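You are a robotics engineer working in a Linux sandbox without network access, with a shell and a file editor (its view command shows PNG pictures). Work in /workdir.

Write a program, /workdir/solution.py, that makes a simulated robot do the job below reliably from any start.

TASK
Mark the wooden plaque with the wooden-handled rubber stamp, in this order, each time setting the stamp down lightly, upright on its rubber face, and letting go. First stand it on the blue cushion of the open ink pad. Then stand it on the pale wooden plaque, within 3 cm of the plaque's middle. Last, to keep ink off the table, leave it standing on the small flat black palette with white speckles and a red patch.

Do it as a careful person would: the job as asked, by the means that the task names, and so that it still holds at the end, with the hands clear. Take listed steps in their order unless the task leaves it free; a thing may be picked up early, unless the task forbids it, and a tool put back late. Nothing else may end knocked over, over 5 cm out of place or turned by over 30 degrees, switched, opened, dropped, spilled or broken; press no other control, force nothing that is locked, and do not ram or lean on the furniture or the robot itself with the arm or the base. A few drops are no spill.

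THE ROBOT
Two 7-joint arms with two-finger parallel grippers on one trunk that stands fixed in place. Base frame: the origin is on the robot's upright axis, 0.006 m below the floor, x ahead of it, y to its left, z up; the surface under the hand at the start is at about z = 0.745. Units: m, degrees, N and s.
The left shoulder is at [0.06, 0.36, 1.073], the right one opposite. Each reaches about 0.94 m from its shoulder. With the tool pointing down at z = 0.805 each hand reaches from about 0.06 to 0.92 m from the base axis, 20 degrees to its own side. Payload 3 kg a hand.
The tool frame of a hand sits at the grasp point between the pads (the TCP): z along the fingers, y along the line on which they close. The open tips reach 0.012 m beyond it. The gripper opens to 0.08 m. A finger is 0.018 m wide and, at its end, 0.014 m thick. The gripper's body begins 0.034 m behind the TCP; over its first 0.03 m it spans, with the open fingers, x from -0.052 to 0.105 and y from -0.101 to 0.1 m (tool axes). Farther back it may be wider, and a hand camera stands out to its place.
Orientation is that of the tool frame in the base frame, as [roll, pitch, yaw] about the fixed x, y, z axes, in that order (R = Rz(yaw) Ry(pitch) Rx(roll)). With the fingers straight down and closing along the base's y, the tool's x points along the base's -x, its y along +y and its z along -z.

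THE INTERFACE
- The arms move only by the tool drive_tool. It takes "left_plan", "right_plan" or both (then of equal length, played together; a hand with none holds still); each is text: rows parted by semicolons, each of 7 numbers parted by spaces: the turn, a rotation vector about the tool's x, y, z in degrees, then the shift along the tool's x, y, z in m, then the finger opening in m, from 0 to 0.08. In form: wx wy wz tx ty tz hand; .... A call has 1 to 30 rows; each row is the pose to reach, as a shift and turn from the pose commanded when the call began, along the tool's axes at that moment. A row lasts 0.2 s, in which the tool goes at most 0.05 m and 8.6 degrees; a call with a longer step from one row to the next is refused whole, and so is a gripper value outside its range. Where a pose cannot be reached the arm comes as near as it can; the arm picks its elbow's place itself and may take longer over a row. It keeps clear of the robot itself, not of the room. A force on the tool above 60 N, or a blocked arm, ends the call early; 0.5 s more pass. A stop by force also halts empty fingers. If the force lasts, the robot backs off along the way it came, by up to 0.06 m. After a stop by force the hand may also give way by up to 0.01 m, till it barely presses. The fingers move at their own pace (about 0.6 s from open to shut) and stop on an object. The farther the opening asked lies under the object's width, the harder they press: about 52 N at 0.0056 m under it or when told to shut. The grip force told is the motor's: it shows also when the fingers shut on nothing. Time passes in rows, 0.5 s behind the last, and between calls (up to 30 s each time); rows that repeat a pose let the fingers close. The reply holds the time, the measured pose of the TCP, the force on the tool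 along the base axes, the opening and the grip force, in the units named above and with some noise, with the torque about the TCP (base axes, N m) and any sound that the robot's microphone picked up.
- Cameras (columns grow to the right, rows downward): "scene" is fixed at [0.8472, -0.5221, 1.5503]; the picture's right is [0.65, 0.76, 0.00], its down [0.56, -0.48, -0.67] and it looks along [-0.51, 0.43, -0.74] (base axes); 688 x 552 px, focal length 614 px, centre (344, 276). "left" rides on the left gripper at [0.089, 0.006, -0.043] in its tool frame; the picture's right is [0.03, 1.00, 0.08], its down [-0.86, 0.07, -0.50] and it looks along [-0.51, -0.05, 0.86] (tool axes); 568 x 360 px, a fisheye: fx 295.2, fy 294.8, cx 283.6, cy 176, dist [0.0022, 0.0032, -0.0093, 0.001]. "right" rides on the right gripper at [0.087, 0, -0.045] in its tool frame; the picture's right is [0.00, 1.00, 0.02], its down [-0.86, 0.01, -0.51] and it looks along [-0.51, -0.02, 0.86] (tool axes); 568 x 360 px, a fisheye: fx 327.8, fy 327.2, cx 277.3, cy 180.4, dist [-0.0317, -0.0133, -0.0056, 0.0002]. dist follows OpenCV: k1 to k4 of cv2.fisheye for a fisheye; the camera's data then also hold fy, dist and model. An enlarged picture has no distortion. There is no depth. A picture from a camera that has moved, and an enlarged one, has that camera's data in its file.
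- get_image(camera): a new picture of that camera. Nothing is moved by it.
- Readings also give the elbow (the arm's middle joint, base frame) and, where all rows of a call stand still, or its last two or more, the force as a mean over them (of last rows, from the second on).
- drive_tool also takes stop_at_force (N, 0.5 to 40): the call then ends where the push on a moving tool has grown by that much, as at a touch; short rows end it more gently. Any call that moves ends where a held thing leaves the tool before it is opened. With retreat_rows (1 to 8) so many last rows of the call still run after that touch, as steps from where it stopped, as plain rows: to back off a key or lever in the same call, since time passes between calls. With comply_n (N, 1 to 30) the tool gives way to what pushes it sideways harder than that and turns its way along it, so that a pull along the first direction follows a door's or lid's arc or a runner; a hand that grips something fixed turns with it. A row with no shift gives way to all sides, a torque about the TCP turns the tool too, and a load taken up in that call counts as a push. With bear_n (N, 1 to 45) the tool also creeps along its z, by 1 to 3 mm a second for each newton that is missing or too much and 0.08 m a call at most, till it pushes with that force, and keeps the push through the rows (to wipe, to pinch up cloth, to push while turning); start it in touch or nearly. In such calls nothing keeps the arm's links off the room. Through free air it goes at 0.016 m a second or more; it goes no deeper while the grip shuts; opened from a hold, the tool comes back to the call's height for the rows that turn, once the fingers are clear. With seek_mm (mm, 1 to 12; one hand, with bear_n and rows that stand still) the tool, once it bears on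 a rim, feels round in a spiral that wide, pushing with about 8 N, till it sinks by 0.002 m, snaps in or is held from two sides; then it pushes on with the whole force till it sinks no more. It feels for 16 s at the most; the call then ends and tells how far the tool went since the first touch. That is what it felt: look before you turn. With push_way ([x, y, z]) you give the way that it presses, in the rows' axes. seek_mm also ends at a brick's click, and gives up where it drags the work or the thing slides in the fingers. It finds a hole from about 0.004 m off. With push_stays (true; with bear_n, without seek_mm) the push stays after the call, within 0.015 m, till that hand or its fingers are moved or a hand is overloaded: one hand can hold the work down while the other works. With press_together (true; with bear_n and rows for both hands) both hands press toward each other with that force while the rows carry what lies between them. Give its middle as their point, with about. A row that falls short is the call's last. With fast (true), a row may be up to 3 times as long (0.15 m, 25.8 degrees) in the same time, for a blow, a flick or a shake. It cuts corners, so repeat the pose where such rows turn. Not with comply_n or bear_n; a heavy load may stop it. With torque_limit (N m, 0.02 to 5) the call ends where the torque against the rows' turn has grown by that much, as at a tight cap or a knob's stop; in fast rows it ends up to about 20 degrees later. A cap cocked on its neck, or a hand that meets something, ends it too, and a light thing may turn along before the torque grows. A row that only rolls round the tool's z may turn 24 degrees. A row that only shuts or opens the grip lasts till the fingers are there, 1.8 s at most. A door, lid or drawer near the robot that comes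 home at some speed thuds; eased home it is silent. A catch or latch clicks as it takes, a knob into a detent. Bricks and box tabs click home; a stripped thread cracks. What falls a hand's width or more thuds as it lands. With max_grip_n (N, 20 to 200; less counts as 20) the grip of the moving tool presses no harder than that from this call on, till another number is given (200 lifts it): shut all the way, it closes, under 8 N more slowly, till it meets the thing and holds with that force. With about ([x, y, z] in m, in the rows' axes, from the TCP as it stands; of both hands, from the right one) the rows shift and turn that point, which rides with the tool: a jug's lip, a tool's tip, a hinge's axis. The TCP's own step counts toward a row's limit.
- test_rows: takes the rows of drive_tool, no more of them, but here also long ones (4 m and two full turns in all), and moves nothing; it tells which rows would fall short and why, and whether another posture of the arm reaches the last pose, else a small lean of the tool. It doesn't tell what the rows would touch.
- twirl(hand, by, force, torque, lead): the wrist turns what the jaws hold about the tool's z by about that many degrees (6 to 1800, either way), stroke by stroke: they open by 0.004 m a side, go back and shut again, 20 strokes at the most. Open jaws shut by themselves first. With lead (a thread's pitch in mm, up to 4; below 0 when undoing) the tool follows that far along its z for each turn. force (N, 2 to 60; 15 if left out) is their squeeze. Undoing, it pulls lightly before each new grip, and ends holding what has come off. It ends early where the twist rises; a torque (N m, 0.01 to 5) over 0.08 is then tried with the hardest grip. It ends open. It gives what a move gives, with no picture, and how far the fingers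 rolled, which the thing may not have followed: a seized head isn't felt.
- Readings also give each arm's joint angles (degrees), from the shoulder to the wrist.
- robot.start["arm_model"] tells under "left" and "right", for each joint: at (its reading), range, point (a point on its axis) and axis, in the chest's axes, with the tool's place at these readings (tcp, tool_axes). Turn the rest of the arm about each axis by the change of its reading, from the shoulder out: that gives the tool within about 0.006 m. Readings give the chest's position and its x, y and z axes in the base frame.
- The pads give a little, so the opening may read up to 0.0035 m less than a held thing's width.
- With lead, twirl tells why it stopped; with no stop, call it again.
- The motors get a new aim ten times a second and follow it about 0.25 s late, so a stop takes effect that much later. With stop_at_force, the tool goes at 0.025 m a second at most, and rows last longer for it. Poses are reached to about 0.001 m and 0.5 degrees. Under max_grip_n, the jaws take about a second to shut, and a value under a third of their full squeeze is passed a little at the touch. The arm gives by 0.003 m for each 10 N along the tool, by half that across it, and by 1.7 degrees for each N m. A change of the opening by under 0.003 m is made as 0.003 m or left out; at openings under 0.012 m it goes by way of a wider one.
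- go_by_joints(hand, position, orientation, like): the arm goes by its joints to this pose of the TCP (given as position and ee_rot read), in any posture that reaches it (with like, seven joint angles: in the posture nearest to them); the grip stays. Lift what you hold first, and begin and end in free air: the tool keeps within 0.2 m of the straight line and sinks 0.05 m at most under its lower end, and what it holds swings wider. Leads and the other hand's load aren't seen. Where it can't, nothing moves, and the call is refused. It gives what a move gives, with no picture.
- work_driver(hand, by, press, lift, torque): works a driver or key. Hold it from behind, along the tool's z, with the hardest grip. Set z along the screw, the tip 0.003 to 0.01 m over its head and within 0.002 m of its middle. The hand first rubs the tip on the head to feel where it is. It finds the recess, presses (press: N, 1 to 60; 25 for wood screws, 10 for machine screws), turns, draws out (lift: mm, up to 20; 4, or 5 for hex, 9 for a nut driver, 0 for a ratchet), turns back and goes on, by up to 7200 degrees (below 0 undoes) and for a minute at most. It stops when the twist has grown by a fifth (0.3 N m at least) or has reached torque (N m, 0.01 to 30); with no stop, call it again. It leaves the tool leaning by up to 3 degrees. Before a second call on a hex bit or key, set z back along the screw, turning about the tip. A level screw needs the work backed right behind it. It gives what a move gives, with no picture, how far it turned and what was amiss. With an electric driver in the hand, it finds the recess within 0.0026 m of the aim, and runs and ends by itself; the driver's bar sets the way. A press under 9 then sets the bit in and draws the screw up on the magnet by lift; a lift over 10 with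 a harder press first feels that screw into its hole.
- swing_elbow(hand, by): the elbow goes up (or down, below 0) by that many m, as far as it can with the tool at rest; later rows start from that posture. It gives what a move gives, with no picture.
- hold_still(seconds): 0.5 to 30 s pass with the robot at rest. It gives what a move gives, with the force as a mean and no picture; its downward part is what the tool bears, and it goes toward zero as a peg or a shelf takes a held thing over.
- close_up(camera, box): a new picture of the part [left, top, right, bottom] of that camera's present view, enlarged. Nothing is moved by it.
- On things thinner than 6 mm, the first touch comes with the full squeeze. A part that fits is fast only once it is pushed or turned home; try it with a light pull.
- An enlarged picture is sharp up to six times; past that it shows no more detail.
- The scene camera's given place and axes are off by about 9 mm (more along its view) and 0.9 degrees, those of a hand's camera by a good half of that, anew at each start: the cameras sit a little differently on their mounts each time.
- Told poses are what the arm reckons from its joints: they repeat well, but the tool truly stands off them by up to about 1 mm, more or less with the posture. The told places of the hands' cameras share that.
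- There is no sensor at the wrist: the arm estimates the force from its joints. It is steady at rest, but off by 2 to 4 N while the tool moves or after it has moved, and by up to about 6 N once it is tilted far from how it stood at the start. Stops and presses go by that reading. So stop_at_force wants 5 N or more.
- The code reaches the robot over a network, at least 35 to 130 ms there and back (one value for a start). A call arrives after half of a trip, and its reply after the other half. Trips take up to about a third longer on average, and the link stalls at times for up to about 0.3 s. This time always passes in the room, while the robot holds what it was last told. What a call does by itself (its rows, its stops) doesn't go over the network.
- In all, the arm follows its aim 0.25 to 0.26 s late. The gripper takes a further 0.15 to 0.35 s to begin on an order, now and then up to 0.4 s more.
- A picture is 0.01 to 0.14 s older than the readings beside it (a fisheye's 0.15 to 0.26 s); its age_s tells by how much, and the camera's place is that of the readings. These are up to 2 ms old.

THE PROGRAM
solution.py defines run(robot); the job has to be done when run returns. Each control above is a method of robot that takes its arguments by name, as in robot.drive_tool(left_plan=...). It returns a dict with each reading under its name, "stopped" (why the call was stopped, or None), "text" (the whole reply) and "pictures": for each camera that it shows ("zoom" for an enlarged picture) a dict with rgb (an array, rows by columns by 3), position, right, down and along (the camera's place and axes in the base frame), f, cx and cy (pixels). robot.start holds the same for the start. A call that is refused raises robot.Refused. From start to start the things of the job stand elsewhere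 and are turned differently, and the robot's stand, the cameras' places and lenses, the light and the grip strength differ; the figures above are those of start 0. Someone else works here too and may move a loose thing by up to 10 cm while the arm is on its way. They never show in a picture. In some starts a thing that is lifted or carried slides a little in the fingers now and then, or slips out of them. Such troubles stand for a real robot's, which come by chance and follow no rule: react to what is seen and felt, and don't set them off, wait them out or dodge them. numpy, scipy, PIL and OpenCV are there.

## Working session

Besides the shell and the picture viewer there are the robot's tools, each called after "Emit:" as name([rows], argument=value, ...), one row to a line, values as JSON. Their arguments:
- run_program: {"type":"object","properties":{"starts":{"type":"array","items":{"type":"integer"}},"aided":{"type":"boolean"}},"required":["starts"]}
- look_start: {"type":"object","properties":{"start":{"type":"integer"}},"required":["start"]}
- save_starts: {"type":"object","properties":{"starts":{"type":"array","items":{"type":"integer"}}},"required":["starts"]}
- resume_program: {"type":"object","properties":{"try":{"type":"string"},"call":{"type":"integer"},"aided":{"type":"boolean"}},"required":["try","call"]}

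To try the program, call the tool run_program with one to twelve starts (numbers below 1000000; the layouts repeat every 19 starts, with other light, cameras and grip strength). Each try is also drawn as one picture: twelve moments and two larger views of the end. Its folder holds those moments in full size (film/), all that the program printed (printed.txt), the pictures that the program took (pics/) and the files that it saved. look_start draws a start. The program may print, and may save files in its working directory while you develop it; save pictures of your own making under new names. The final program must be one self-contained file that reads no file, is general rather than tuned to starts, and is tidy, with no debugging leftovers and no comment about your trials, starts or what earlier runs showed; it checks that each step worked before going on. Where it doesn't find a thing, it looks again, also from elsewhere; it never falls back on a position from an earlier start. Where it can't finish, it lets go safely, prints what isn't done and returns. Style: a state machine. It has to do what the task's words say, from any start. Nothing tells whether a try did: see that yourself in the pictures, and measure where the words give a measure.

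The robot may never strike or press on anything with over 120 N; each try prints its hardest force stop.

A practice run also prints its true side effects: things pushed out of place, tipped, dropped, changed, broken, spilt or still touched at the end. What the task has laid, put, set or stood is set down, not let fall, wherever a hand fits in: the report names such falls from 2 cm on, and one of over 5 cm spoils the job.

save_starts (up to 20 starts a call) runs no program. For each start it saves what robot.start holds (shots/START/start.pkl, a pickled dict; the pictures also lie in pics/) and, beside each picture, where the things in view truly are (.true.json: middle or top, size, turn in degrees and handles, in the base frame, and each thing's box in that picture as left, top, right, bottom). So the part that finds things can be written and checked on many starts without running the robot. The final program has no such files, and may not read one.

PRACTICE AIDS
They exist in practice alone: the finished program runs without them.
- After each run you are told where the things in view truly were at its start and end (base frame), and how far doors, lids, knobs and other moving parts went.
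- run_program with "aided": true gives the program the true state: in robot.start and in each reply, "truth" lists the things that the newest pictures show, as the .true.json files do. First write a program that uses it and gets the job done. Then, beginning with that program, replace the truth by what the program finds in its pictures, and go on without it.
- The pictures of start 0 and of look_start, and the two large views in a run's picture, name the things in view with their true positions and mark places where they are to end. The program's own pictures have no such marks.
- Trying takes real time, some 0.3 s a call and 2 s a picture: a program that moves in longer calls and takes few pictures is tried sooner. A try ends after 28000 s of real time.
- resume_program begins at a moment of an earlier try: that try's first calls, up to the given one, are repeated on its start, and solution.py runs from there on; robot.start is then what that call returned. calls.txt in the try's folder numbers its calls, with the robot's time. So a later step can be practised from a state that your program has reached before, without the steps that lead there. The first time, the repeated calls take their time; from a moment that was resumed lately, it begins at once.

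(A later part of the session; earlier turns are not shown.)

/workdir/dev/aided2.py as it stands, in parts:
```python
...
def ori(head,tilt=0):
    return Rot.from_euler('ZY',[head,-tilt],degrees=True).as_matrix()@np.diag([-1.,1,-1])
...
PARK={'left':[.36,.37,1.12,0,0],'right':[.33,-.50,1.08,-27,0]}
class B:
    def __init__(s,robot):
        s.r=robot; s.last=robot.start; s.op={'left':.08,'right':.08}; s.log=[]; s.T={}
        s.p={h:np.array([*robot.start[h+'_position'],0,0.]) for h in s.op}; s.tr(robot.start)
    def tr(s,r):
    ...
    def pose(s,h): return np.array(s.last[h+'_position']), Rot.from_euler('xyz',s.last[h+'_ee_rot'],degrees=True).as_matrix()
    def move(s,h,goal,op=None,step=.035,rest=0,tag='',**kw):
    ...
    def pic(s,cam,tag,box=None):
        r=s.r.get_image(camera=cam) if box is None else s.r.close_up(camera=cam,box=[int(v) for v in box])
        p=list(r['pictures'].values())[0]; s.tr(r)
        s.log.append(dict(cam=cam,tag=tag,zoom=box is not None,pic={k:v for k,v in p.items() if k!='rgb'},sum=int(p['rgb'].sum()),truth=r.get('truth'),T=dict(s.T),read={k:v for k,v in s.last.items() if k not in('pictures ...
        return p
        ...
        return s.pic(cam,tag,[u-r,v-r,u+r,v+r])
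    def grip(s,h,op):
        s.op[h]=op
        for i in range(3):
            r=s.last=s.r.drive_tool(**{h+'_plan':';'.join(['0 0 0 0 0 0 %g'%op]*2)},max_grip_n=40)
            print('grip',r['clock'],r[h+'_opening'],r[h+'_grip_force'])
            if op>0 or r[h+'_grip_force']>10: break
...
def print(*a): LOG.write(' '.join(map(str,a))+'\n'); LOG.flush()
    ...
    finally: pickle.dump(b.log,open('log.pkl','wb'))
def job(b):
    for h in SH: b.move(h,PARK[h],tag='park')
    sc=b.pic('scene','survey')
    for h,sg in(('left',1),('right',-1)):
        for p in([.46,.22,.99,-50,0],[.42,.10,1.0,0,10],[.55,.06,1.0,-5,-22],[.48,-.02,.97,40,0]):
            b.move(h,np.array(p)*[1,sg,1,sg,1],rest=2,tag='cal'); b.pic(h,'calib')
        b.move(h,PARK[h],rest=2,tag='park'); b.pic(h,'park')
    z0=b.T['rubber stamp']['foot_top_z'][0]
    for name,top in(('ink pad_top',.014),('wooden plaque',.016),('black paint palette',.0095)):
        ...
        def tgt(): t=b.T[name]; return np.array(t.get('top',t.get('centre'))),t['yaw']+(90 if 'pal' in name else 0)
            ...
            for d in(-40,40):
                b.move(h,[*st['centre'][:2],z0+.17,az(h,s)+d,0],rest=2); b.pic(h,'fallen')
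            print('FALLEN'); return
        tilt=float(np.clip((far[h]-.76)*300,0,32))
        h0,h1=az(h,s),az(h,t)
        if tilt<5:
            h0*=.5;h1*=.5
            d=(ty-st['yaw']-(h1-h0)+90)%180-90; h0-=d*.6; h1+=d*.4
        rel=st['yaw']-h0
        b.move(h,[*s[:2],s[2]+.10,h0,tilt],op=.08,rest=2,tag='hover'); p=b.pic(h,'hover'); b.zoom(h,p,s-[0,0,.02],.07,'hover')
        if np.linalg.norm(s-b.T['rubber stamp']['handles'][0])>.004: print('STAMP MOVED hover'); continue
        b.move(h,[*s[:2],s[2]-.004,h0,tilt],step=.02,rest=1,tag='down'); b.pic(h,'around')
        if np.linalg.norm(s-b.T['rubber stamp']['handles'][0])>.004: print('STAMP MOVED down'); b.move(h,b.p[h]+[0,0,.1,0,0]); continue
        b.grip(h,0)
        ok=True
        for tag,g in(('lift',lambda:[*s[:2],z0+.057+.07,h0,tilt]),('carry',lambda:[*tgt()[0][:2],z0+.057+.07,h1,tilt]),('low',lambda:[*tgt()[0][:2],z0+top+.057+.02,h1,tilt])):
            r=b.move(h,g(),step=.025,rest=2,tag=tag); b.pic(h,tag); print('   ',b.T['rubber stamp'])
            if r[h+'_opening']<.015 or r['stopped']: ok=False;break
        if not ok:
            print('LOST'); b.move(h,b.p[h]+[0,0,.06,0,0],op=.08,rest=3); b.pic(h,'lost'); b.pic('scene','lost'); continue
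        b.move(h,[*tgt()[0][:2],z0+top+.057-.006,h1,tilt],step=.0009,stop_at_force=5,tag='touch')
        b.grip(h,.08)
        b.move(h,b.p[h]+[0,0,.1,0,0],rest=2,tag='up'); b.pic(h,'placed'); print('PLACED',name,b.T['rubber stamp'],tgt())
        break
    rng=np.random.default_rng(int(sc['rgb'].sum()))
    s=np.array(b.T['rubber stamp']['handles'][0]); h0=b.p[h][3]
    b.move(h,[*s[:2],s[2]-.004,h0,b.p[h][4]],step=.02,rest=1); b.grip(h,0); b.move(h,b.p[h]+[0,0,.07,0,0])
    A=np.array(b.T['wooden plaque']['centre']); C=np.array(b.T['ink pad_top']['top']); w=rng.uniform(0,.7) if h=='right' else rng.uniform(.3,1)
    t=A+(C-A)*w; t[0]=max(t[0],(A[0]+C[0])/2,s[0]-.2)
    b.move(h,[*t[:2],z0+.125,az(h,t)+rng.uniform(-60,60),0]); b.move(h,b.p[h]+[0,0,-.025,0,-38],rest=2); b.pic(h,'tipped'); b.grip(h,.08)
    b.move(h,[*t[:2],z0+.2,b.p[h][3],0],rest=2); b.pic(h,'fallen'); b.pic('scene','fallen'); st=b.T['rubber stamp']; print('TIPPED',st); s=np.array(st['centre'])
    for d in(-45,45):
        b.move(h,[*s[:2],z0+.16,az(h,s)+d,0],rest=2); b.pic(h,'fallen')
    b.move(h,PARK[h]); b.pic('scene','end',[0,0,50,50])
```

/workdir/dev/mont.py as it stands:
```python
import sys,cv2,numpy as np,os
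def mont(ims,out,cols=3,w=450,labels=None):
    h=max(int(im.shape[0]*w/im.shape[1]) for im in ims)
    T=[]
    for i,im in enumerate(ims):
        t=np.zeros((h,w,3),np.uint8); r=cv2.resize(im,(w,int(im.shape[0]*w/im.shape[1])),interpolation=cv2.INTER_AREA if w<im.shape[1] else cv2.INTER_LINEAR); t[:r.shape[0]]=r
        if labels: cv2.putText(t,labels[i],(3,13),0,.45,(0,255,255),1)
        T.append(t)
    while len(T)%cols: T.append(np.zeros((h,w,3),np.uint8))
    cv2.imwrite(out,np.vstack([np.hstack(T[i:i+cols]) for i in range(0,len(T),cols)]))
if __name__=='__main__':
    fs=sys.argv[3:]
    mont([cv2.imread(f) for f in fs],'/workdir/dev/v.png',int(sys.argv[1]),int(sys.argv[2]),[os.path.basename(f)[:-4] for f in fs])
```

```bash
cd /workdir; for s in 0 2; do grep -E -A8 "^STAMP" runs/004_start$s/log.txt | sed -E "s/'size.*'yaw'/yaw/; s/\{'name': 'rubber stamp', //; s/ q \[[^]]*\]//; s/, 'box.*//; s/; the commanded.*//" | cut -c1-220 | head -9; done;  tail -32 runs/004_start9/log.txt | head -16 | sed -E "s/'size.*'yaw'/yaw/; s/\{'name': 'rubber stamp', //; s/ q \[[^]]*\]//; s/, 'box.*//; s/; the commanded.*//" | cut -c1-200 | tail -11; python dev/mont.py 4 400 $(ls runs/004_start2/pics/*.png | tail -8) $(ls runs/004_start0/pics/*.png | tail -8 | sed -n '1p;2p;6p;7p')
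```

```text
STAMP 'centre': [0.565, 0.014, 0.784], yaw: -72.0, 'tilt': 0, 'foot_top_z': [0.745, 0.823], 'handles': [[0.565, 0.014, 0.806]]}
hover left 37.4 [ 0.565  0.014  0.906 25.256  0.   ] err [-0.1  0.2  0.  -0.1  0.2] F [-0.5, 0.1, 0.1] op 0.08 0.1  
down left 39.5 [ 0.565  0.014  0.802 25.256  0.   ] err [-0.1 -0.3  0.  -0.1 -0.4] F [0.0, 0.1, -0.8] op 0.08 0.0  
grip 42.1 0.0306 36.8
lift left 43.8 [ 0.565  0.014  0.872 25.256  0.   ] err [-0.5  0.1 -0.   0.3  0.1] F [-0.8, -0.5, -0.2] op 0.0306 36.6  
    'centre': [0.565, 0.014, 0.854], yaw: -71.0, 'tilt': 0, 'foot_top_z': [0.815, 0.893], 'handles': [[0.565, 0.014, 0.876]]}
carry left 44.7 [  0.417   0.238   0.872 -37.744   0.   ] err [ 116.3 -175.3   -0.2   49.4    0.4] F [-1.2, 0.8, -0.2] op 0.0235 0.1 stopped in row 3 (left hand): the held thing left the tool
    'centre': [0.618, -0.069, 0.769], yaw: 134.0, 'tilt': 110, 'foot_top_z': [0.726, 0.812], 'handles': [[0.631, -0.086, 0.762]]}
LOST
STAMP 'centre': [0.373, -0.077, 0.787], yaw: -96.0, 'tilt': 0, 'foot_top_z': [0.748, 0.826], 'handles': [[0.373, -0.077, 0.808]]}
hover left 39.7 [ 0.373 -0.077  0.908 24.53   0.   ] err [-0.4  0.6 -0.4  0.1  0.1] F [0.7, 0.6, -0.7] op 0.08 0.0  
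down left 41.9 [ 0.373 -0.077  0.804 24.53   0.   ] err [0.3 0.1 0.5 0.1 0.1] F [1.0, 0.5, 0.0] op 0.08 0.0  
grip 43.8 0.0308 29.2
lift left 45.0 [ 0.373 -0.077  0.875 24.53   0.   ] err [-0.3  0.3  0.   0.1  0.1] F [1.1, 1.3, -1.4] op 0.0 22.6 stopped in row 4 (left hand): the held thing left the tool
    'centre': [0.439, -0.042, 0.769], yaw: -71.0, 'tilt': 80, 'foot_top_z': [0.746, 0.791], 'handles': [[0.46, -0.035, 0.773]]}
LOST
 left 46.7 [ 0.373 -0.077  0.935 24.6    0.1  ] err [-0.1  0.3  0.1  0.1  0. ] F [0.2, -0.3, -0.7] op 0.08 0.1  
STAMP 'centre': [0.436, -0.043, 0.763], yaw: -71.0, 'tilt': 89, 'foot_top_z': [0.747, 0.78], 'handles': [[0.457, -0.036, 0.763]]}
up left 79.6 [  0.419  -0.052   0.91  -42.1     0.1  ] err [-0.5  0.4 -0.3  0.   0. ] F [-0.5, 1.2, 0.8] op 0.08 0.1  
PLACED wooden plaque 'centre': [0.419, -0.053, 0.791], yaw: -155.0, 'tilt': 0, 'foot_top_z': [0.752, 0.83], 'handles': [[0.419, -0.053, 0.813]]} (array([ 0.419, -0.052,  0.744]), 26.0)
STAMP 'centre': [0.419, -0.053, 0.791], yaw: -155.0, 'tilt': 0, 'foot_top_z': [0.752, 0.83], 'handles': [[0.419, -0.053, 0.813]]}
hover left 81.7 [  0.419  -0.053   0.913 -76.994   0.   ] err [ 0.6  0.3  0.  -0.2  0.1] F [0.2, 0.2, 1.1] op 0.08 0.1  
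down left 83.8 [  0.419  -0.053   0.809 -76.994   0.   ] err [-0.8  0.   0.3 -0.2 -0.1] F [0.8, 0.4, 1.8] op 0.08 0.0  
grip 86.0 0.0297 32.4
lift left 87.5 [  0.419  -0.053   0.863 -76.994   0.   ] err [-0.3 -0.1  0.  -0.3 -0.1] F [0.7, 0.3, -0.1] op 0.03 32.7  
    'centre': [0.42, -0.053, 0.835], yaw: -158.0, 'tilt': 1, 'foot_top_z': [0.796, 0.875], 'handles': [[0.419, -0.053, 0.857]]}
carry left 91.6 [ 0.61   0.092  0.863 22.006  0.   ] err [-0.2  0.7 -0.4  0.1 -0. ] F [0.9, -1.0, 0.4] op 0.0295 31.4  
    'centre': [0.609, 0.096, 0.833], yaw: -58.0, 'tilt': 8, 'foot_top_z': [0.79, 0.876], 'handles': [[0.61, 0.093, 0.855]]}
low left 93.0 [ 0.61   0.092  0.822 22.006  0.   ] err [-0.3  0.   0.  -0.  -0. ] F [0.4, 0.5, 1.4] op 0.0295 31.2  
```

View /workdir/dev/v.png

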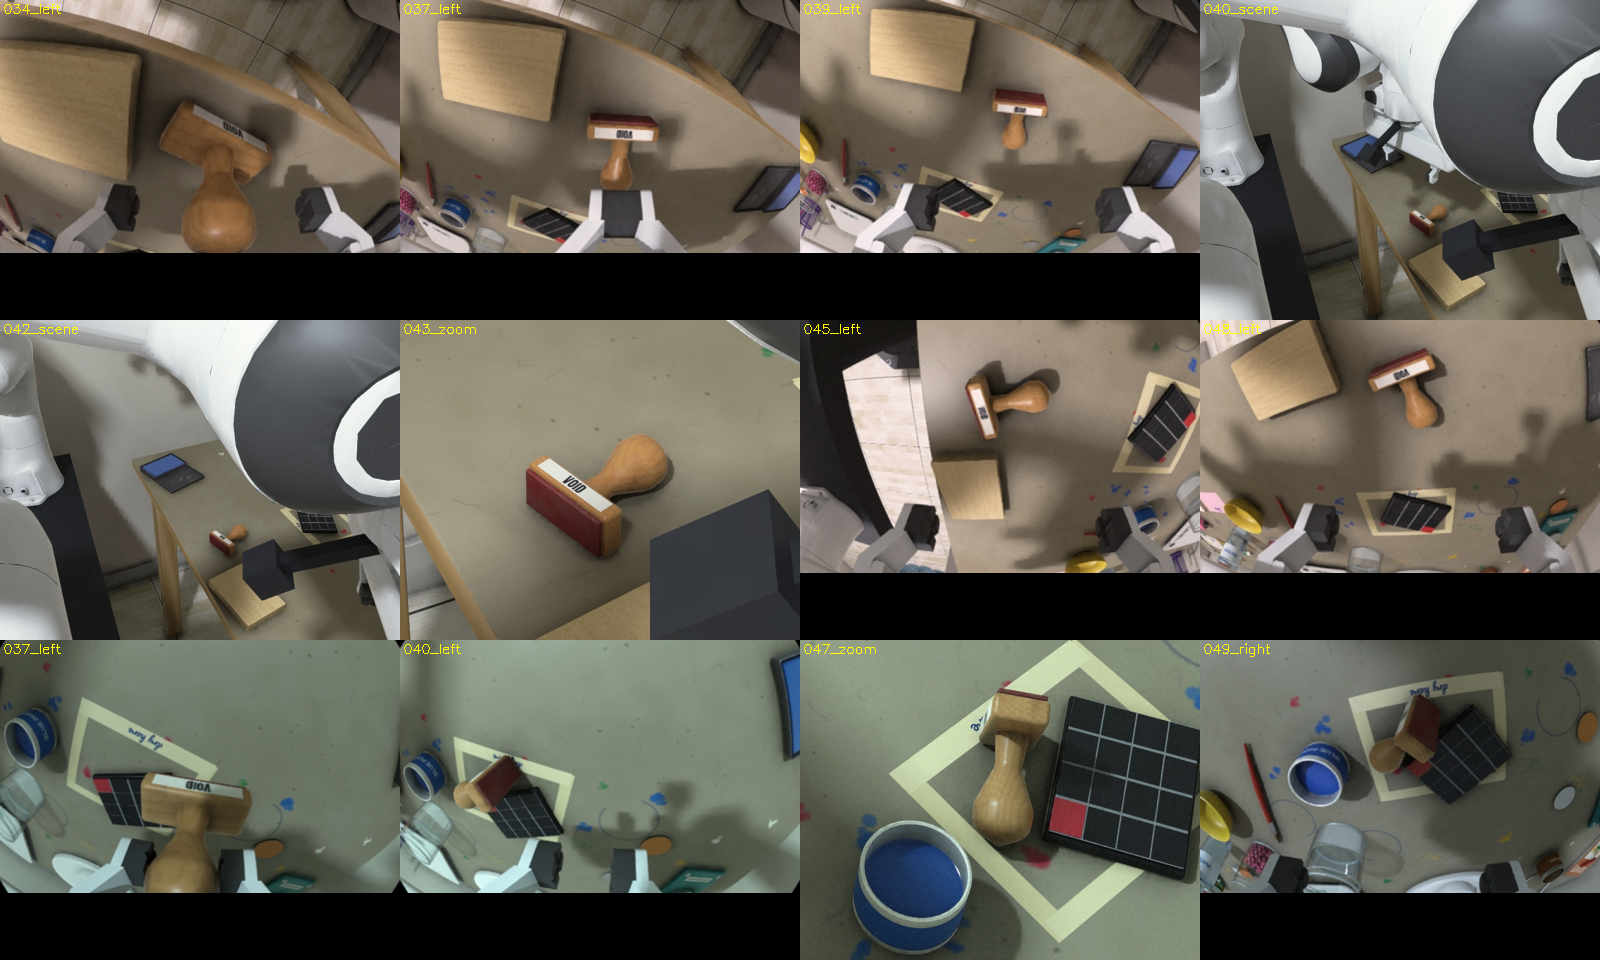

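```bash
cd /workdir; python - <<'EOF'
s=open('dev/aided2.py').read()
open('dev/base.py','w').write(s[:s.index('def job(b):')].replace("s.p={h:np.array([*robot.start[h+'_position'],0,0.]) for h in s.op}","s.p={h:np.array([*robot.start[h+'_position'],*(Rot.from_matrix(s.pose(h)[1]@np.diag([-1.,1,-1])).as_euler('ZYX',degrees=True)[:2]*[1,-1])]) for h in s.op}").replace("def grip(s,h,op):","def grip(s,h,op,f=40):").replace("max_grip_n=40","max_grip_n=f"))
EOF
cat dev/base.py - > solution.py <<'EOF'
def job(b):
    h='left'
    b.move('right',PARK['right']); 
    def rel(tag):
        b.pic(h,tag); st=b.T['rubber stamp']; p,R=b.pose(h); print('REL',tag,np.round(R.T@(np.array(st['handles'][0])-p)*1e3,1),'tilt',st['tilt'],'op',b.last[h+'_opening'],b.last[h+'_grip_force'],b.last['stopped']); return st
    z0=b.T['rubber stamp']['foot_top_z'][0]
    for f,dx,dz in[(40,0,-.004),(40,0,-.004),(200,0,-.004),(20,0,-.004),(40,.006,-.004),(200,.006,-.004),(200,-.008,-.004),(40,0,-.010),(40,0,-.014),(200,0,-.014),(200,0,.006),(200,0,.011)]:
        st=b.T['rubber stamp']; s=np.array(st['handles'][0])
        if st['tilt']>10: return
        b.move(h,[s[0]+dx,s[1],s[2]+.06,0,0],op=.08); b.move(h,[s[0]+dx,s[1],s[2]+dz,0,0],step=.02,rest=1)
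        b.grip(h,0,f); print('REL ---',f,dx,dz); rel('grip')
        b.move(h,b.p[h]+[0,0,.04,0,0],step=.02,rest=1); rel('lift')
        b.move(h,[.5,.06,z0+.061+dz+.04,0,0],step=.02,rest=10); st=rel('carry')
        b.move(h,b.p[h]+[0,0,z0-st['foot_top_z'][0],0,0],step=.01,rest=1); b.grip(h,.08); b.move(h,b.p[h]+[0,0,.06,0,0]); b.pic(h,'up')
EOF
```

```text
(no output)
```

Emit:
run_program(starts=[2,10], aided=true)

```text
start 2: the program ran to its end; ended at 166 s after 145 calls; force stops 0; side effects: none; picture: runs/005_start2/film.png
truly, at the start (base frame, m): rubber stamp middle [0.373, -0.077, 0.787], turned -96.0 degrees; ink pad top [0.39, 0.29, 0.762], turned -161.0 degrees; wooden plaque middle [0.395, -0.186, 0.756], turned 101.0 degrees; black paint palette middle [0.643, -0.05, 0.752], turned -24.0 degrees; foiled card token middle [0.666, 0.235, 0.75], turned -100.0 degrees; embosser lever middle [0.779, 0.264, 0.89], turned to -65.0 degrees (shut -65.0, open 0.0); ink pad middle [0.402, 0.256, 0.756], turned -161.0 degrees; foiled card token middle [0.765, 0.175, 0.75], turned -130.0 degrees; paint pot middle [0.706, -0.237, 0.768], turned -67.0 degrees; paint brush middle [0.692, -0.302, 0.753], turned -6.0 degrees; yellow bowl middle [0.648, -0.4, 0.767], turned -57.0 degrees; bottle cap middle [0.772, -0.523, 0.921], turned -128.0 degrees; water jar middle [0.804, -0.165, 0.79], turned -90.0 degrees; bead jar middle [0.81, -0.404, 0.795], turned -125.0 degrees; varnish pot middle [0.938, 0.144, 0.77], turned -63.0 degrees; water bottle middle [0.772, -0.523, 0.837], turned -128.0 degrees
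truly, at the end (base frame, m): rubber stamp middle [0.495, 0.052, 0.787], turned -104.0 degrees; ink pad top [0.39, 0.29, 0.762], turned -161.0 degrees; wooden plaque middle [0.395, -0.186, 0.756], turned 101.0 degrees; black paint palette middle [0.643, -0.05, 0.752], turned -24.0 degrees; ink pad middle [0.402, 0.256, 0.756], turned -161.0 degrees; foiled card token middle [0.666, 0.235, 0.75], turned -100.0 degrees; foiled card token middle [0.765, 0.175, 0.75], turned -130.0 degrees; embosser lever middle [0.779, 0.264, 0.89], turned to -65.0 degrees (shut -65.0, open 0.0); paint pot middle [0.706, -0.237, 0.768], turned -67.0 degrees; water jar middle [0.804, -0.165, 0.79], turned -90.0 degrees; paint brush middle [0.692, -0.302, 0.753], turned -6.0 degrees
truly, parts that move: embosser lever turns from -65 (shut) to 0 (open) degrees: -65 at the start, -65 to -65 on the way, -65 at the end; desk fan speed dial turns from 0 (shut) to 120 (open) degrees: 0 at the start, 0 to 0 on the way, 0 at the end

start 10: the program ran to its end; ended at 21 s after 13 calls; force stops 0; side effects: stamp tipped; picture: runs/005_start10/film.png
truly, at the start (base frame, m): rubber stamp middle [0.369, -0.091, 0.773], turned -70.0 degrees; ink pad top [0.533, 0.305, 0.748], turned 55.0 degrees; wooden plaque middle [0.452, -0.274, 0.742], turned 147.0 degrees; black paint palette middle [0.57, 0.074, 0.739], turned 58.0 degrees; bottle cap middle [0.811, -0.342, 0.908], turned -112.0 degrees; yellow bowl middle [0.685, -0.298, 0.754], turned -133.0 degrees; water bottle middle [0.811, -0.342, 0.823], turned -112.0 degrees; ink pad middle [0.503, 0.325, 0.742], turned 55.0 degrees; bead jar middle [0.783, -0.254, 0.782], turned -115.0 degrees; foiled card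 token middle [0.623, 0.288, 0.736], turned -83.0 degrees; index card middle [0.669, -0.435, 0.735], its own corners [[0.622, -0.378, 0.735], [0.641, -0.503, 0.735], [0.716, -0.492, 0.735], [0.697, -0.366, 0.735]], 100% lying open; foiled card token middle [0.681, 0.258, 0.736], turned -82.0 degrees; embosser lever middle [0.735, 0.396, 0.877], turned to -65.0 degrees (shut -65.0, open 0.0); glue stick cap middle [0.867, -0.442, 0.817], turned -108.0 degrees; paint brush middle [0.749, -0.166, 0.74], turned 7.0 degrees; glue stick middle [0.867, -0.442, 0.777], turned -108.0 degrees
truly, at the end (base frame, m): rubber stamp middle [0.455, 0.037, 0.75], turned -65.0 degrees; ink pad top [0.533, 0.305, 0.748], turned 55.0 degrees; wooden plaque middle [0.452, -0.274, 0.742], turned 147.0 degrees; black paint palette middle [0.571, 0.073, 0.739], turned 58.0 degrees; paint pot middle [0.673, -0.042, 0.754], turned -46.0 degrees; ink pad middle [0.503, 0.325, 0.742], turned 55.0 degrees; foiled card token middle [0.623, 0.288, 0.736], turned -83.0 degrees; foiled card token middle [0.681, 0.258, 0.736], turned -82.0 degrees; water jar middle [0.759, -0.092, 0.777], turned -111.0 degrees; paint brush middle [0.749, -0.166, 0.74], turned 7.0 degrees; varnish pot middle [0.807, 0.294, 0.757], turned -34.0 degrees; embosser lever middle [0.735, 0.396, 0.877], turned to -65.0 degrees (shut -65.0, open 0.0); desk fan speed dial middle [0.908, 0.092, 0.782], turned to 0.0 degrees (shut 0.0, open 120.0); yellow bowl middle [0.685, -0.298, 0.754], turned -133.0 degrees; bead jar middle [0.783, -0.254, 0.782], turned -115.0 degrees
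truly, parts that move: embosser lever turns from -65 (shut) to 0 (open) degrees: -65 at the start, -65 to -65 on the way, -65 at the end; desk fan vanes turns from 0 (shut) to 180 (open) degrees: 0 at the start, 0 to 0 on the way, 0 at the end; desk fan speed dial turns from 0 (shut) to 120 (open) degrees: 0 at the start, 0 to 0 on the way, 0 at the end
```

```bash
cd /workdir; for d in runs/005*; do echo $d; grep REL $d/log.txt | cut -c5-110 | sed 's/None//' | paste - - - -; done
```

```text
runs/005_start10
--- 40 0 -0.004	grip [ 0.2  0.1 -3.7] tilt 0 op 0.0304 32.3 	lift [ 0.6  0.4 -4. ] tilt 0 op 0.0304 33.0 	carry [ 1.   0.7 -4.3] tilt 0 op 0.0304 32.6 
runs/005_start2
--- 40 0 -0.004	grip [ 0.3  0.3 -4.2] tilt 0 op 0.0304 29.3 	lift [-0.7  0.8 -4.4] tilt 0 op 0.0304 28.8 	carry [ 0.   0.3 -4.3] tilt 0 op 0.0304 28.7 
--- 40 0 -0.004	grip [-0.3  0.7 -4.2] tilt 0 op 0.0304 28.9 	lift [ 0.2  0.2 -4.4] tilt 0 op 0.0304 29.1 	carry [-0.4  0.2 -4.4] tilt 0 op 0.0304 28.8 
--- 200 0 -0.004	grip [-0.3  1.1 -4.3] tilt 0 op 0.0304 29.1 	lift [-0.4  0.4 -5.2] tilt 1 op 0.0304 29.5 	carry [-0.9  0.6 -5.1] tilt 0 op 0.0304 29.2 
--- 20 0 -0.004	grip [-0.6  0.6 -3.7] tilt 0 op 0.0304 17.4 	lift [-0.6  0.9 -4.3] tilt 0 op 0.0304 17.6 	carry [ 0.3  0.2 -4. ] tilt 0 op 0.0304 17.4 
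--- 40 0.006 -0.004	grip [ 6.3  1.2 -3.9] tilt 0 op 0.03 29.3 	lift [ 5.7  0.9 -4. ] tilt 1 op 0.03 29.4 	carry [ 5.6  0.1 -4.9] tilt 0 op 0.03 29.4 
--- 200 0.006 -0.004	grip [ 5.6  0.3 -4.2] tilt 0 op 0.0304 28.9 	lift [ 5.9  0.3 -4.6] tilt 0 op 0.0304 28.9 	carry [ 6.1  0.9 -4.9] tilt 0 op 0.0304 29.2 
--- 200 -0.008 -0.004	grip [-8.1  0.9 -3.4] tilt 0 op 0.03 29.4 	lift [-8.2  1.1 -3.6] tilt 1 op 0.03 29.0 	carry [-8.1  0.9 -4. ] tilt 0 op 0.03 29.1 
--- 40 0 -0.01	grip [  0.1   1.1 -10.2] tilt 0 op 0.0284 28.2 	lift [  0.6   0.9 -10.8] tilt 0 op 0.0284 28.8 	carry [  0.7   1.2 -10.5] tilt 0 op 0.0284 29.2 
--- 40 0 -0.014	grip [  0.8   0.8 -14.5] tilt 0 op 0.0256 28.8 	lift [  0.6   0.8 -15.2] tilt 0 op 0.0256 28.7 	carry [  0.8   0.9 -14.7] tilt 0 op 0.0256 29.1 
--- 200 0 -0.014	grip [ -0.1   0.7 -15.1] tilt 0 op 0.0256 28.8 	lift [  0.9   0.4 -15. ] tilt 0 op 0.0256 29.3 	carry [  0.9   0.6 -14.1] tilt 0 op 0.0256 29.0 
--- 200 0 0.006	grip [0.2 1.1 5. ] tilt 0 op 0.03 28.7 	lift [-0.2  1.3  5.3] tilt 1 op 0.03 29.1 	carry [0.5 0.9 5.1] tilt 1 op 0.03 28.6 
--- 200 0 0.011	grip [ 0.2  0.7 10.5] tilt 0 op 0.0296 29.1 	lift [ 4.4 -8.2 51.1] tilt 0 op 0.0 20.4 stopped in row 4 (left hand): the held thing left the tool; the c	carry [ 4.3 -8.1 51.9] tilt 0 op 0.0 20.6 
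```

```bash
cd /workdir; sed -E "s/ q \[[^]]*\]//; s/; the commanded.*//" runs/005_start10/log.txt | cut -c1-220 | tail -6;  python dev/mont.py 3 400 $(ls runs/005_start10/pics/*.png | tail -3)
```

```text
REL lift [ 0.6  0.4 -4. ] tilt 0 op 0.0304 33.0 None
 left 15.9 [0.5   0.06  0.831 0.    0.   ] err [-1.   0.3 -0.3  0.3 -0.1] F [1.3, 0.7, -0.8] op 0.0304 32.6  
REL carry [ 1.   0.7 -4.3] tilt 0 op 0.0304 32.6 None
 left 17.6 [ 0.499  0.06   0.791  0.3   -0.1  ] err [ 1.4 -1.   7.9  0.   0.3] F [-5.0, 1.7, 17.5] op 0.0304 33.0  
grip 19.7 0.0799 0.0
 left 20.6 [0.5   0.059 0.859 0.3   0.2  ] err [-1.2  1.1 -8.   0.  -0.4] F [-0.6, 1.6, -0.8] op 0.0799 0.0  
```

View /workdir/dev/v.png

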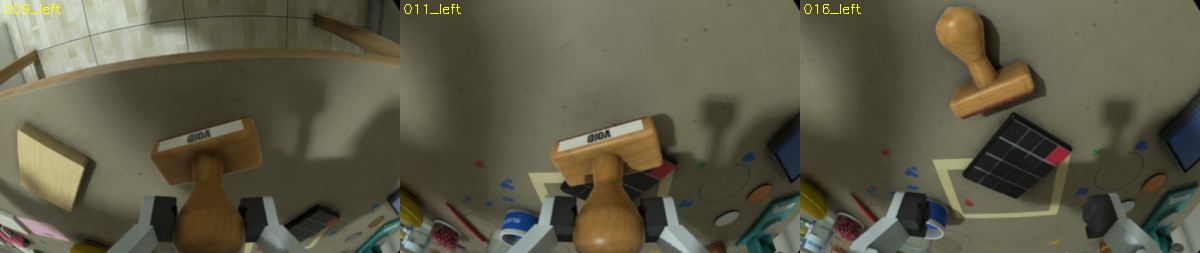

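```bash
cd /workdir; sed -n 24,34p runs/004_start2/calls.txt; cat dev/base.py - > solution.py <<'EOF'
def job(b):
    h='left'
    def rel(tag):
        b.pic(h,tag); st=b.T['rubber stamp']; p,R=b.pose(h); print('REL',tag,np.round(R.T@(np.array(st['handles'][0])-p)*1e3,1),'tilt',st['tilt'],'op',b.last[h+'_opening'],b.last[h+'_grip_force'],b.last['stopped']); return st
    st=rel('start');print('REL\nREL\nREL'); z0=b.T['rubber stamp']['foot_top_z'][0]
    for f,dx,dz in[(40,0,-.012)]*4+[(40,0,-.004)]*6:
        st=b.T['rubber stamp']; s=np.array(st['handles'][0])
        if st['tilt']>10: return
        b.move(h,[s[0]+dx,s[1],s[2]+dz,24.5,0],step=.02,rest=1)
        b.grip(h,0,f); print('REL ---',f,dx,dz); rel('grip')
        b.move(h,b.p[h]+[0,0,.07,0,0],step=.025,rest=2); rel('lift')
        b.move(h,b.p[h],step=.02,rest=10); st=rel('carry')
        if b.last[h+'_opening']<.01: return
        b.move(h,b.p[h]+[0,0,z0-st['foot_top_z'][0],0,0],step=.01,rest=1); b.grip(h,.08); b.move(h,b.p[h]+[0,0,.06,0,0]); b.pic(h,'up')
EOF
```

```text
24 39.7 s drive_tool
25 39.8 s get_image
26 39.9 s close_up
27 41.9 s drive_tool
28 42.0 s get_image
29 43.8 s drive_tool
30 45.0 s drive_tool
31 45.1 s get_image
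32 46.7 s drive_tool
33 46.8 s get_image
34 46.9 s get_image
```

Emit:
resume_program(try="004_start2", call=26, aided=true)

```text
start 2: the program ran to its end; ended at 151 s after 96 calls; force stops 0; side effects: none; picture: runs/006_start2/film.png
truly, at the start (base frame, m): rubber stamp middle [0.373, -0.077, 0.787], turned -96.0 degrees; ink pad top [0.39, 0.29, 0.762], turned -161.0 degrees; wooden plaque middle [0.395, -0.186, 0.756], turned 101.0 degrees; black paint palette middle [0.643, -0.05, 0.752], turned -24.0 degrees; foiled card token middle [0.666, 0.235, 0.75], turned -100.0 degrees; embosser lever middle [0.779, 0.264, 0.89], turned to -65.0 degrees (shut -65.0, open 0.0); ink pad middle [0.402, 0.256, 0.756], turned -161.0 degrees; foiled card token middle [0.765, 0.175, 0.75], turned -130.0 degrees; paint pot middle [0.706, -0.237, 0.768], turned -67.0 degrees; paint brush middle [0.692, -0.302, 0.753], turned -6.0 degrees; yellow bowl middle [0.648, -0.4, 0.767], turned -57.0 degrees; bottle cap middle [0.772, -0.523, 0.921], turned -128.0 degrees; water jar middle [0.804, -0.165, 0.79], turned -90.0 degrees; bead jar middle [0.81, -0.404, 0.795], turned -125.0 degrees; varnish pot middle [0.938, 0.144, 0.77], turned -63.0 degrees; water bottle middle [0.772, -0.523, 0.837], turned -128.0 degrees
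truly, at the end (base frame, m): rubber stamp middle [0.373, -0.064, 0.787], turned -89.0 degrees; ink pad top [0.39, 0.29, 0.762], turned -161.0 degrees; wooden plaque middle [0.395, -0.187, 0.756], turned 100.0 degrees; black paint palette middle [0.643, -0.05, 0.752], turned -24.0 degrees; ink pad middle [0.402, 0.256, 0.756], turned -161.0 degrees; paint pot middle [0.706, -0.237, 0.768], turned -67.0 degrees; paint brush middle [0.692, -0.302, 0.753], turned -6.0 degrees; yellow bowl middle [0.648, -0.4, 0.767], turned -57.0 degrees; water jar middle [0.804, -0.165, 0.79], turned -90.0 degrees; foiled card token middle [0.666, 0.235, 0.75], turned -100.0 degrees
truly, parts that move: embosser lever turns from -65 (shut) to 0 (open) degrees: -65 at the start, -65 to -65 on the way, -65 at the end; desk fan vanes turns from 0 (shut) to 180 (open) degrees: 0 at the start, 0 to 0 on the way, 0 at the end; desk fan speed dial turns from 0 (shut) to 120 (open) degrees: 0 at the start, 0 to 0 on the way, 0 at the end
```

```bash
cd /workdir; for d in runs/006*; do echo $d; grep REL $d/log.txt | cut -c5-110 | sed 's/None//' | paste - - - -; done
```

```text
runs/006_start2
start [ 0.3 -0.7 99.8] tilt 0 op 0.08 0.0 			
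--- 40 0 -0.012	grip [ -0.6   0.2 -13.2] tilt 0 op 0.0272 29.6 	lift [  0.2   0.1 -12.3] tilt 0 op 0.0272 28.6 	carry [  0.3   0.1 -12.3] tilt 0 op 0.0272 28.9 
--- 40 0 -0.012	grip [  0.    0.  -13.4] tilt 0 op 0.0272 29.3 	lift [  0.8  -0.2 -12.9] tilt 0 op 0.0272 28.8 	carry [  0.7  -0.1 -13. ] tilt 0 op 0.0272 29.2 
--- 40 0 -0.012	grip [ -0.1  -0.8 -12.2] tilt 0 op 0.0272 28.7 	lift [ -0.   -0.2 -12.3] tilt 0 op 0.0276 29.1 	carry [  0.1  -0.2 -12.3] tilt 0 op 0.0276 29.1 
--- 40 0 -0.012	grip [ -0.2   0.3 -12.3] tilt 0 op 0.0272 28.7 	lift [  0.4  -0.1 -12.5] tilt 0 op 0.0272 28.9 	carry [  0.4  -0.1 -12.6] tilt 0 op 0.0272 29.4 
--- 40 0 -0.004	grip [ 0.6 -0.2 -3.8] tilt 0 op 0.0304 29.2 	lift [ 0.4  0.7 -3.8] tilt 0 op 0.0304 28.8 	carry [ 0.4  0.7 -3.9] tilt 0 op 0.0304 29.4 
--- 40 0 -0.004	grip [ 0.6 -0.1 -3.6] tilt 0 op 0.0304 29.2 	lift [ 0.   0.1 -0.1] tilt 0 op 0.03 29.1 	carry [ 0.   0.1 -0.2] tilt 0 op 0.03 28.9 
--- 40 0 -0.004	grip [-0.1 -0.2 -4.3] tilt 0 op 0.0304 29.7 	lift [-0.8 -0.   9.8] tilt 0 op 0.0288 28.8 	carry [-0.7  0.   9.7] tilt 0 op 0.0288 28.8 
--- 40 0 -0.004	grip [-1.2  0.1 -4. ] tilt 0 op 0.0304 28.9 	lift [-1.7 -0.2 -4.9] tilt 0 op 0.0304 28.8 	carry [-1.7 -0.2 -5. ] tilt 0 op 0.0304 28.8 
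--- 40 0 -0.004	grip [ 0.2 -0.2 -5.7] tilt 0 op 0.0304 29.1 	lift [-4.6 14.2 63.4] tilt 2 op 0.0 22.3 stopped in row 5 (left hand): the held thing left the tool; the c	carry [-3.9 18.  65.2] tilt 0 op 0.0 23.2 
```

```bash
cd /workdir; python - <<'EOF'
s=open('dev/aided2.py').read()
s=s.replace("        rel=st['yaw']-h0\n","        o0=.012*ori(h0,tilt)[:,2]; o1=.012*ori(h1,tilt)[:,2]; H=.061+o0[2]\n")
s=s.replace("[*s[:2],s[2]-.004,h0,tilt]","[*(s+o0),h0,tilt]").replace("[*s[:2],z0+.057+.07,h0,tilt]","[*(s+o0)[:2],z0+H+.047,h0,tilt]").replace("*tgt()[0][:2]","*(tgt()[0]+o1)[:2]").replace("z0+.057+.07","z0+H+.047").replace("top+.057","top+H")
s=s.replace("t[0]=max(t[0],(A[0]+C[0])/2,s[0]-.2)","t[0]=max(t[0],(A[0]+C[0])/2,s[0]-.17)").replace("[0,0,-.025,0,-38]","[0,0,-.035,0,-50]")
open('dev/aided3.py','w').write(s)
EOF
cp dev/aided3.py solution.py
cat > dev/sum.sh <<'EOF'
F() { sed -E "s/'size.*'yaw'/yaw/; s/\{'name': 'rubber stamp', //; s/ q \[[^]]*\]//; s/, 'foot.*//; s/; the commanded.*//" | cut -c1-200; }; for d in "$@"; do echo == $d; grep -E -B2 "LOST" $d/log.txt | F;  grep -E "MOVED|TIPPED|reach" $d/log.txt | F; grep -E "^(lift|carry|low)" $d/log.txt | sed -E 's/.* op ([0-9.]+) ([0-9.]+).*/\1/' | tr '\n' ' '; grep -E "^touch" $d/log.txt | sed -E 's/.*err \[ *[-0-9.]+ +[-0-9.]+ +([-0-9.]+).*/t\1/' | tr '\n' ' '; grep -E "^    " $d/log.txt | sed -E "s/.*'tilt': ([0-9]+).*/\1/" | tr '\n' ' '; echo; done
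EOF
```

```text
(no output)
```

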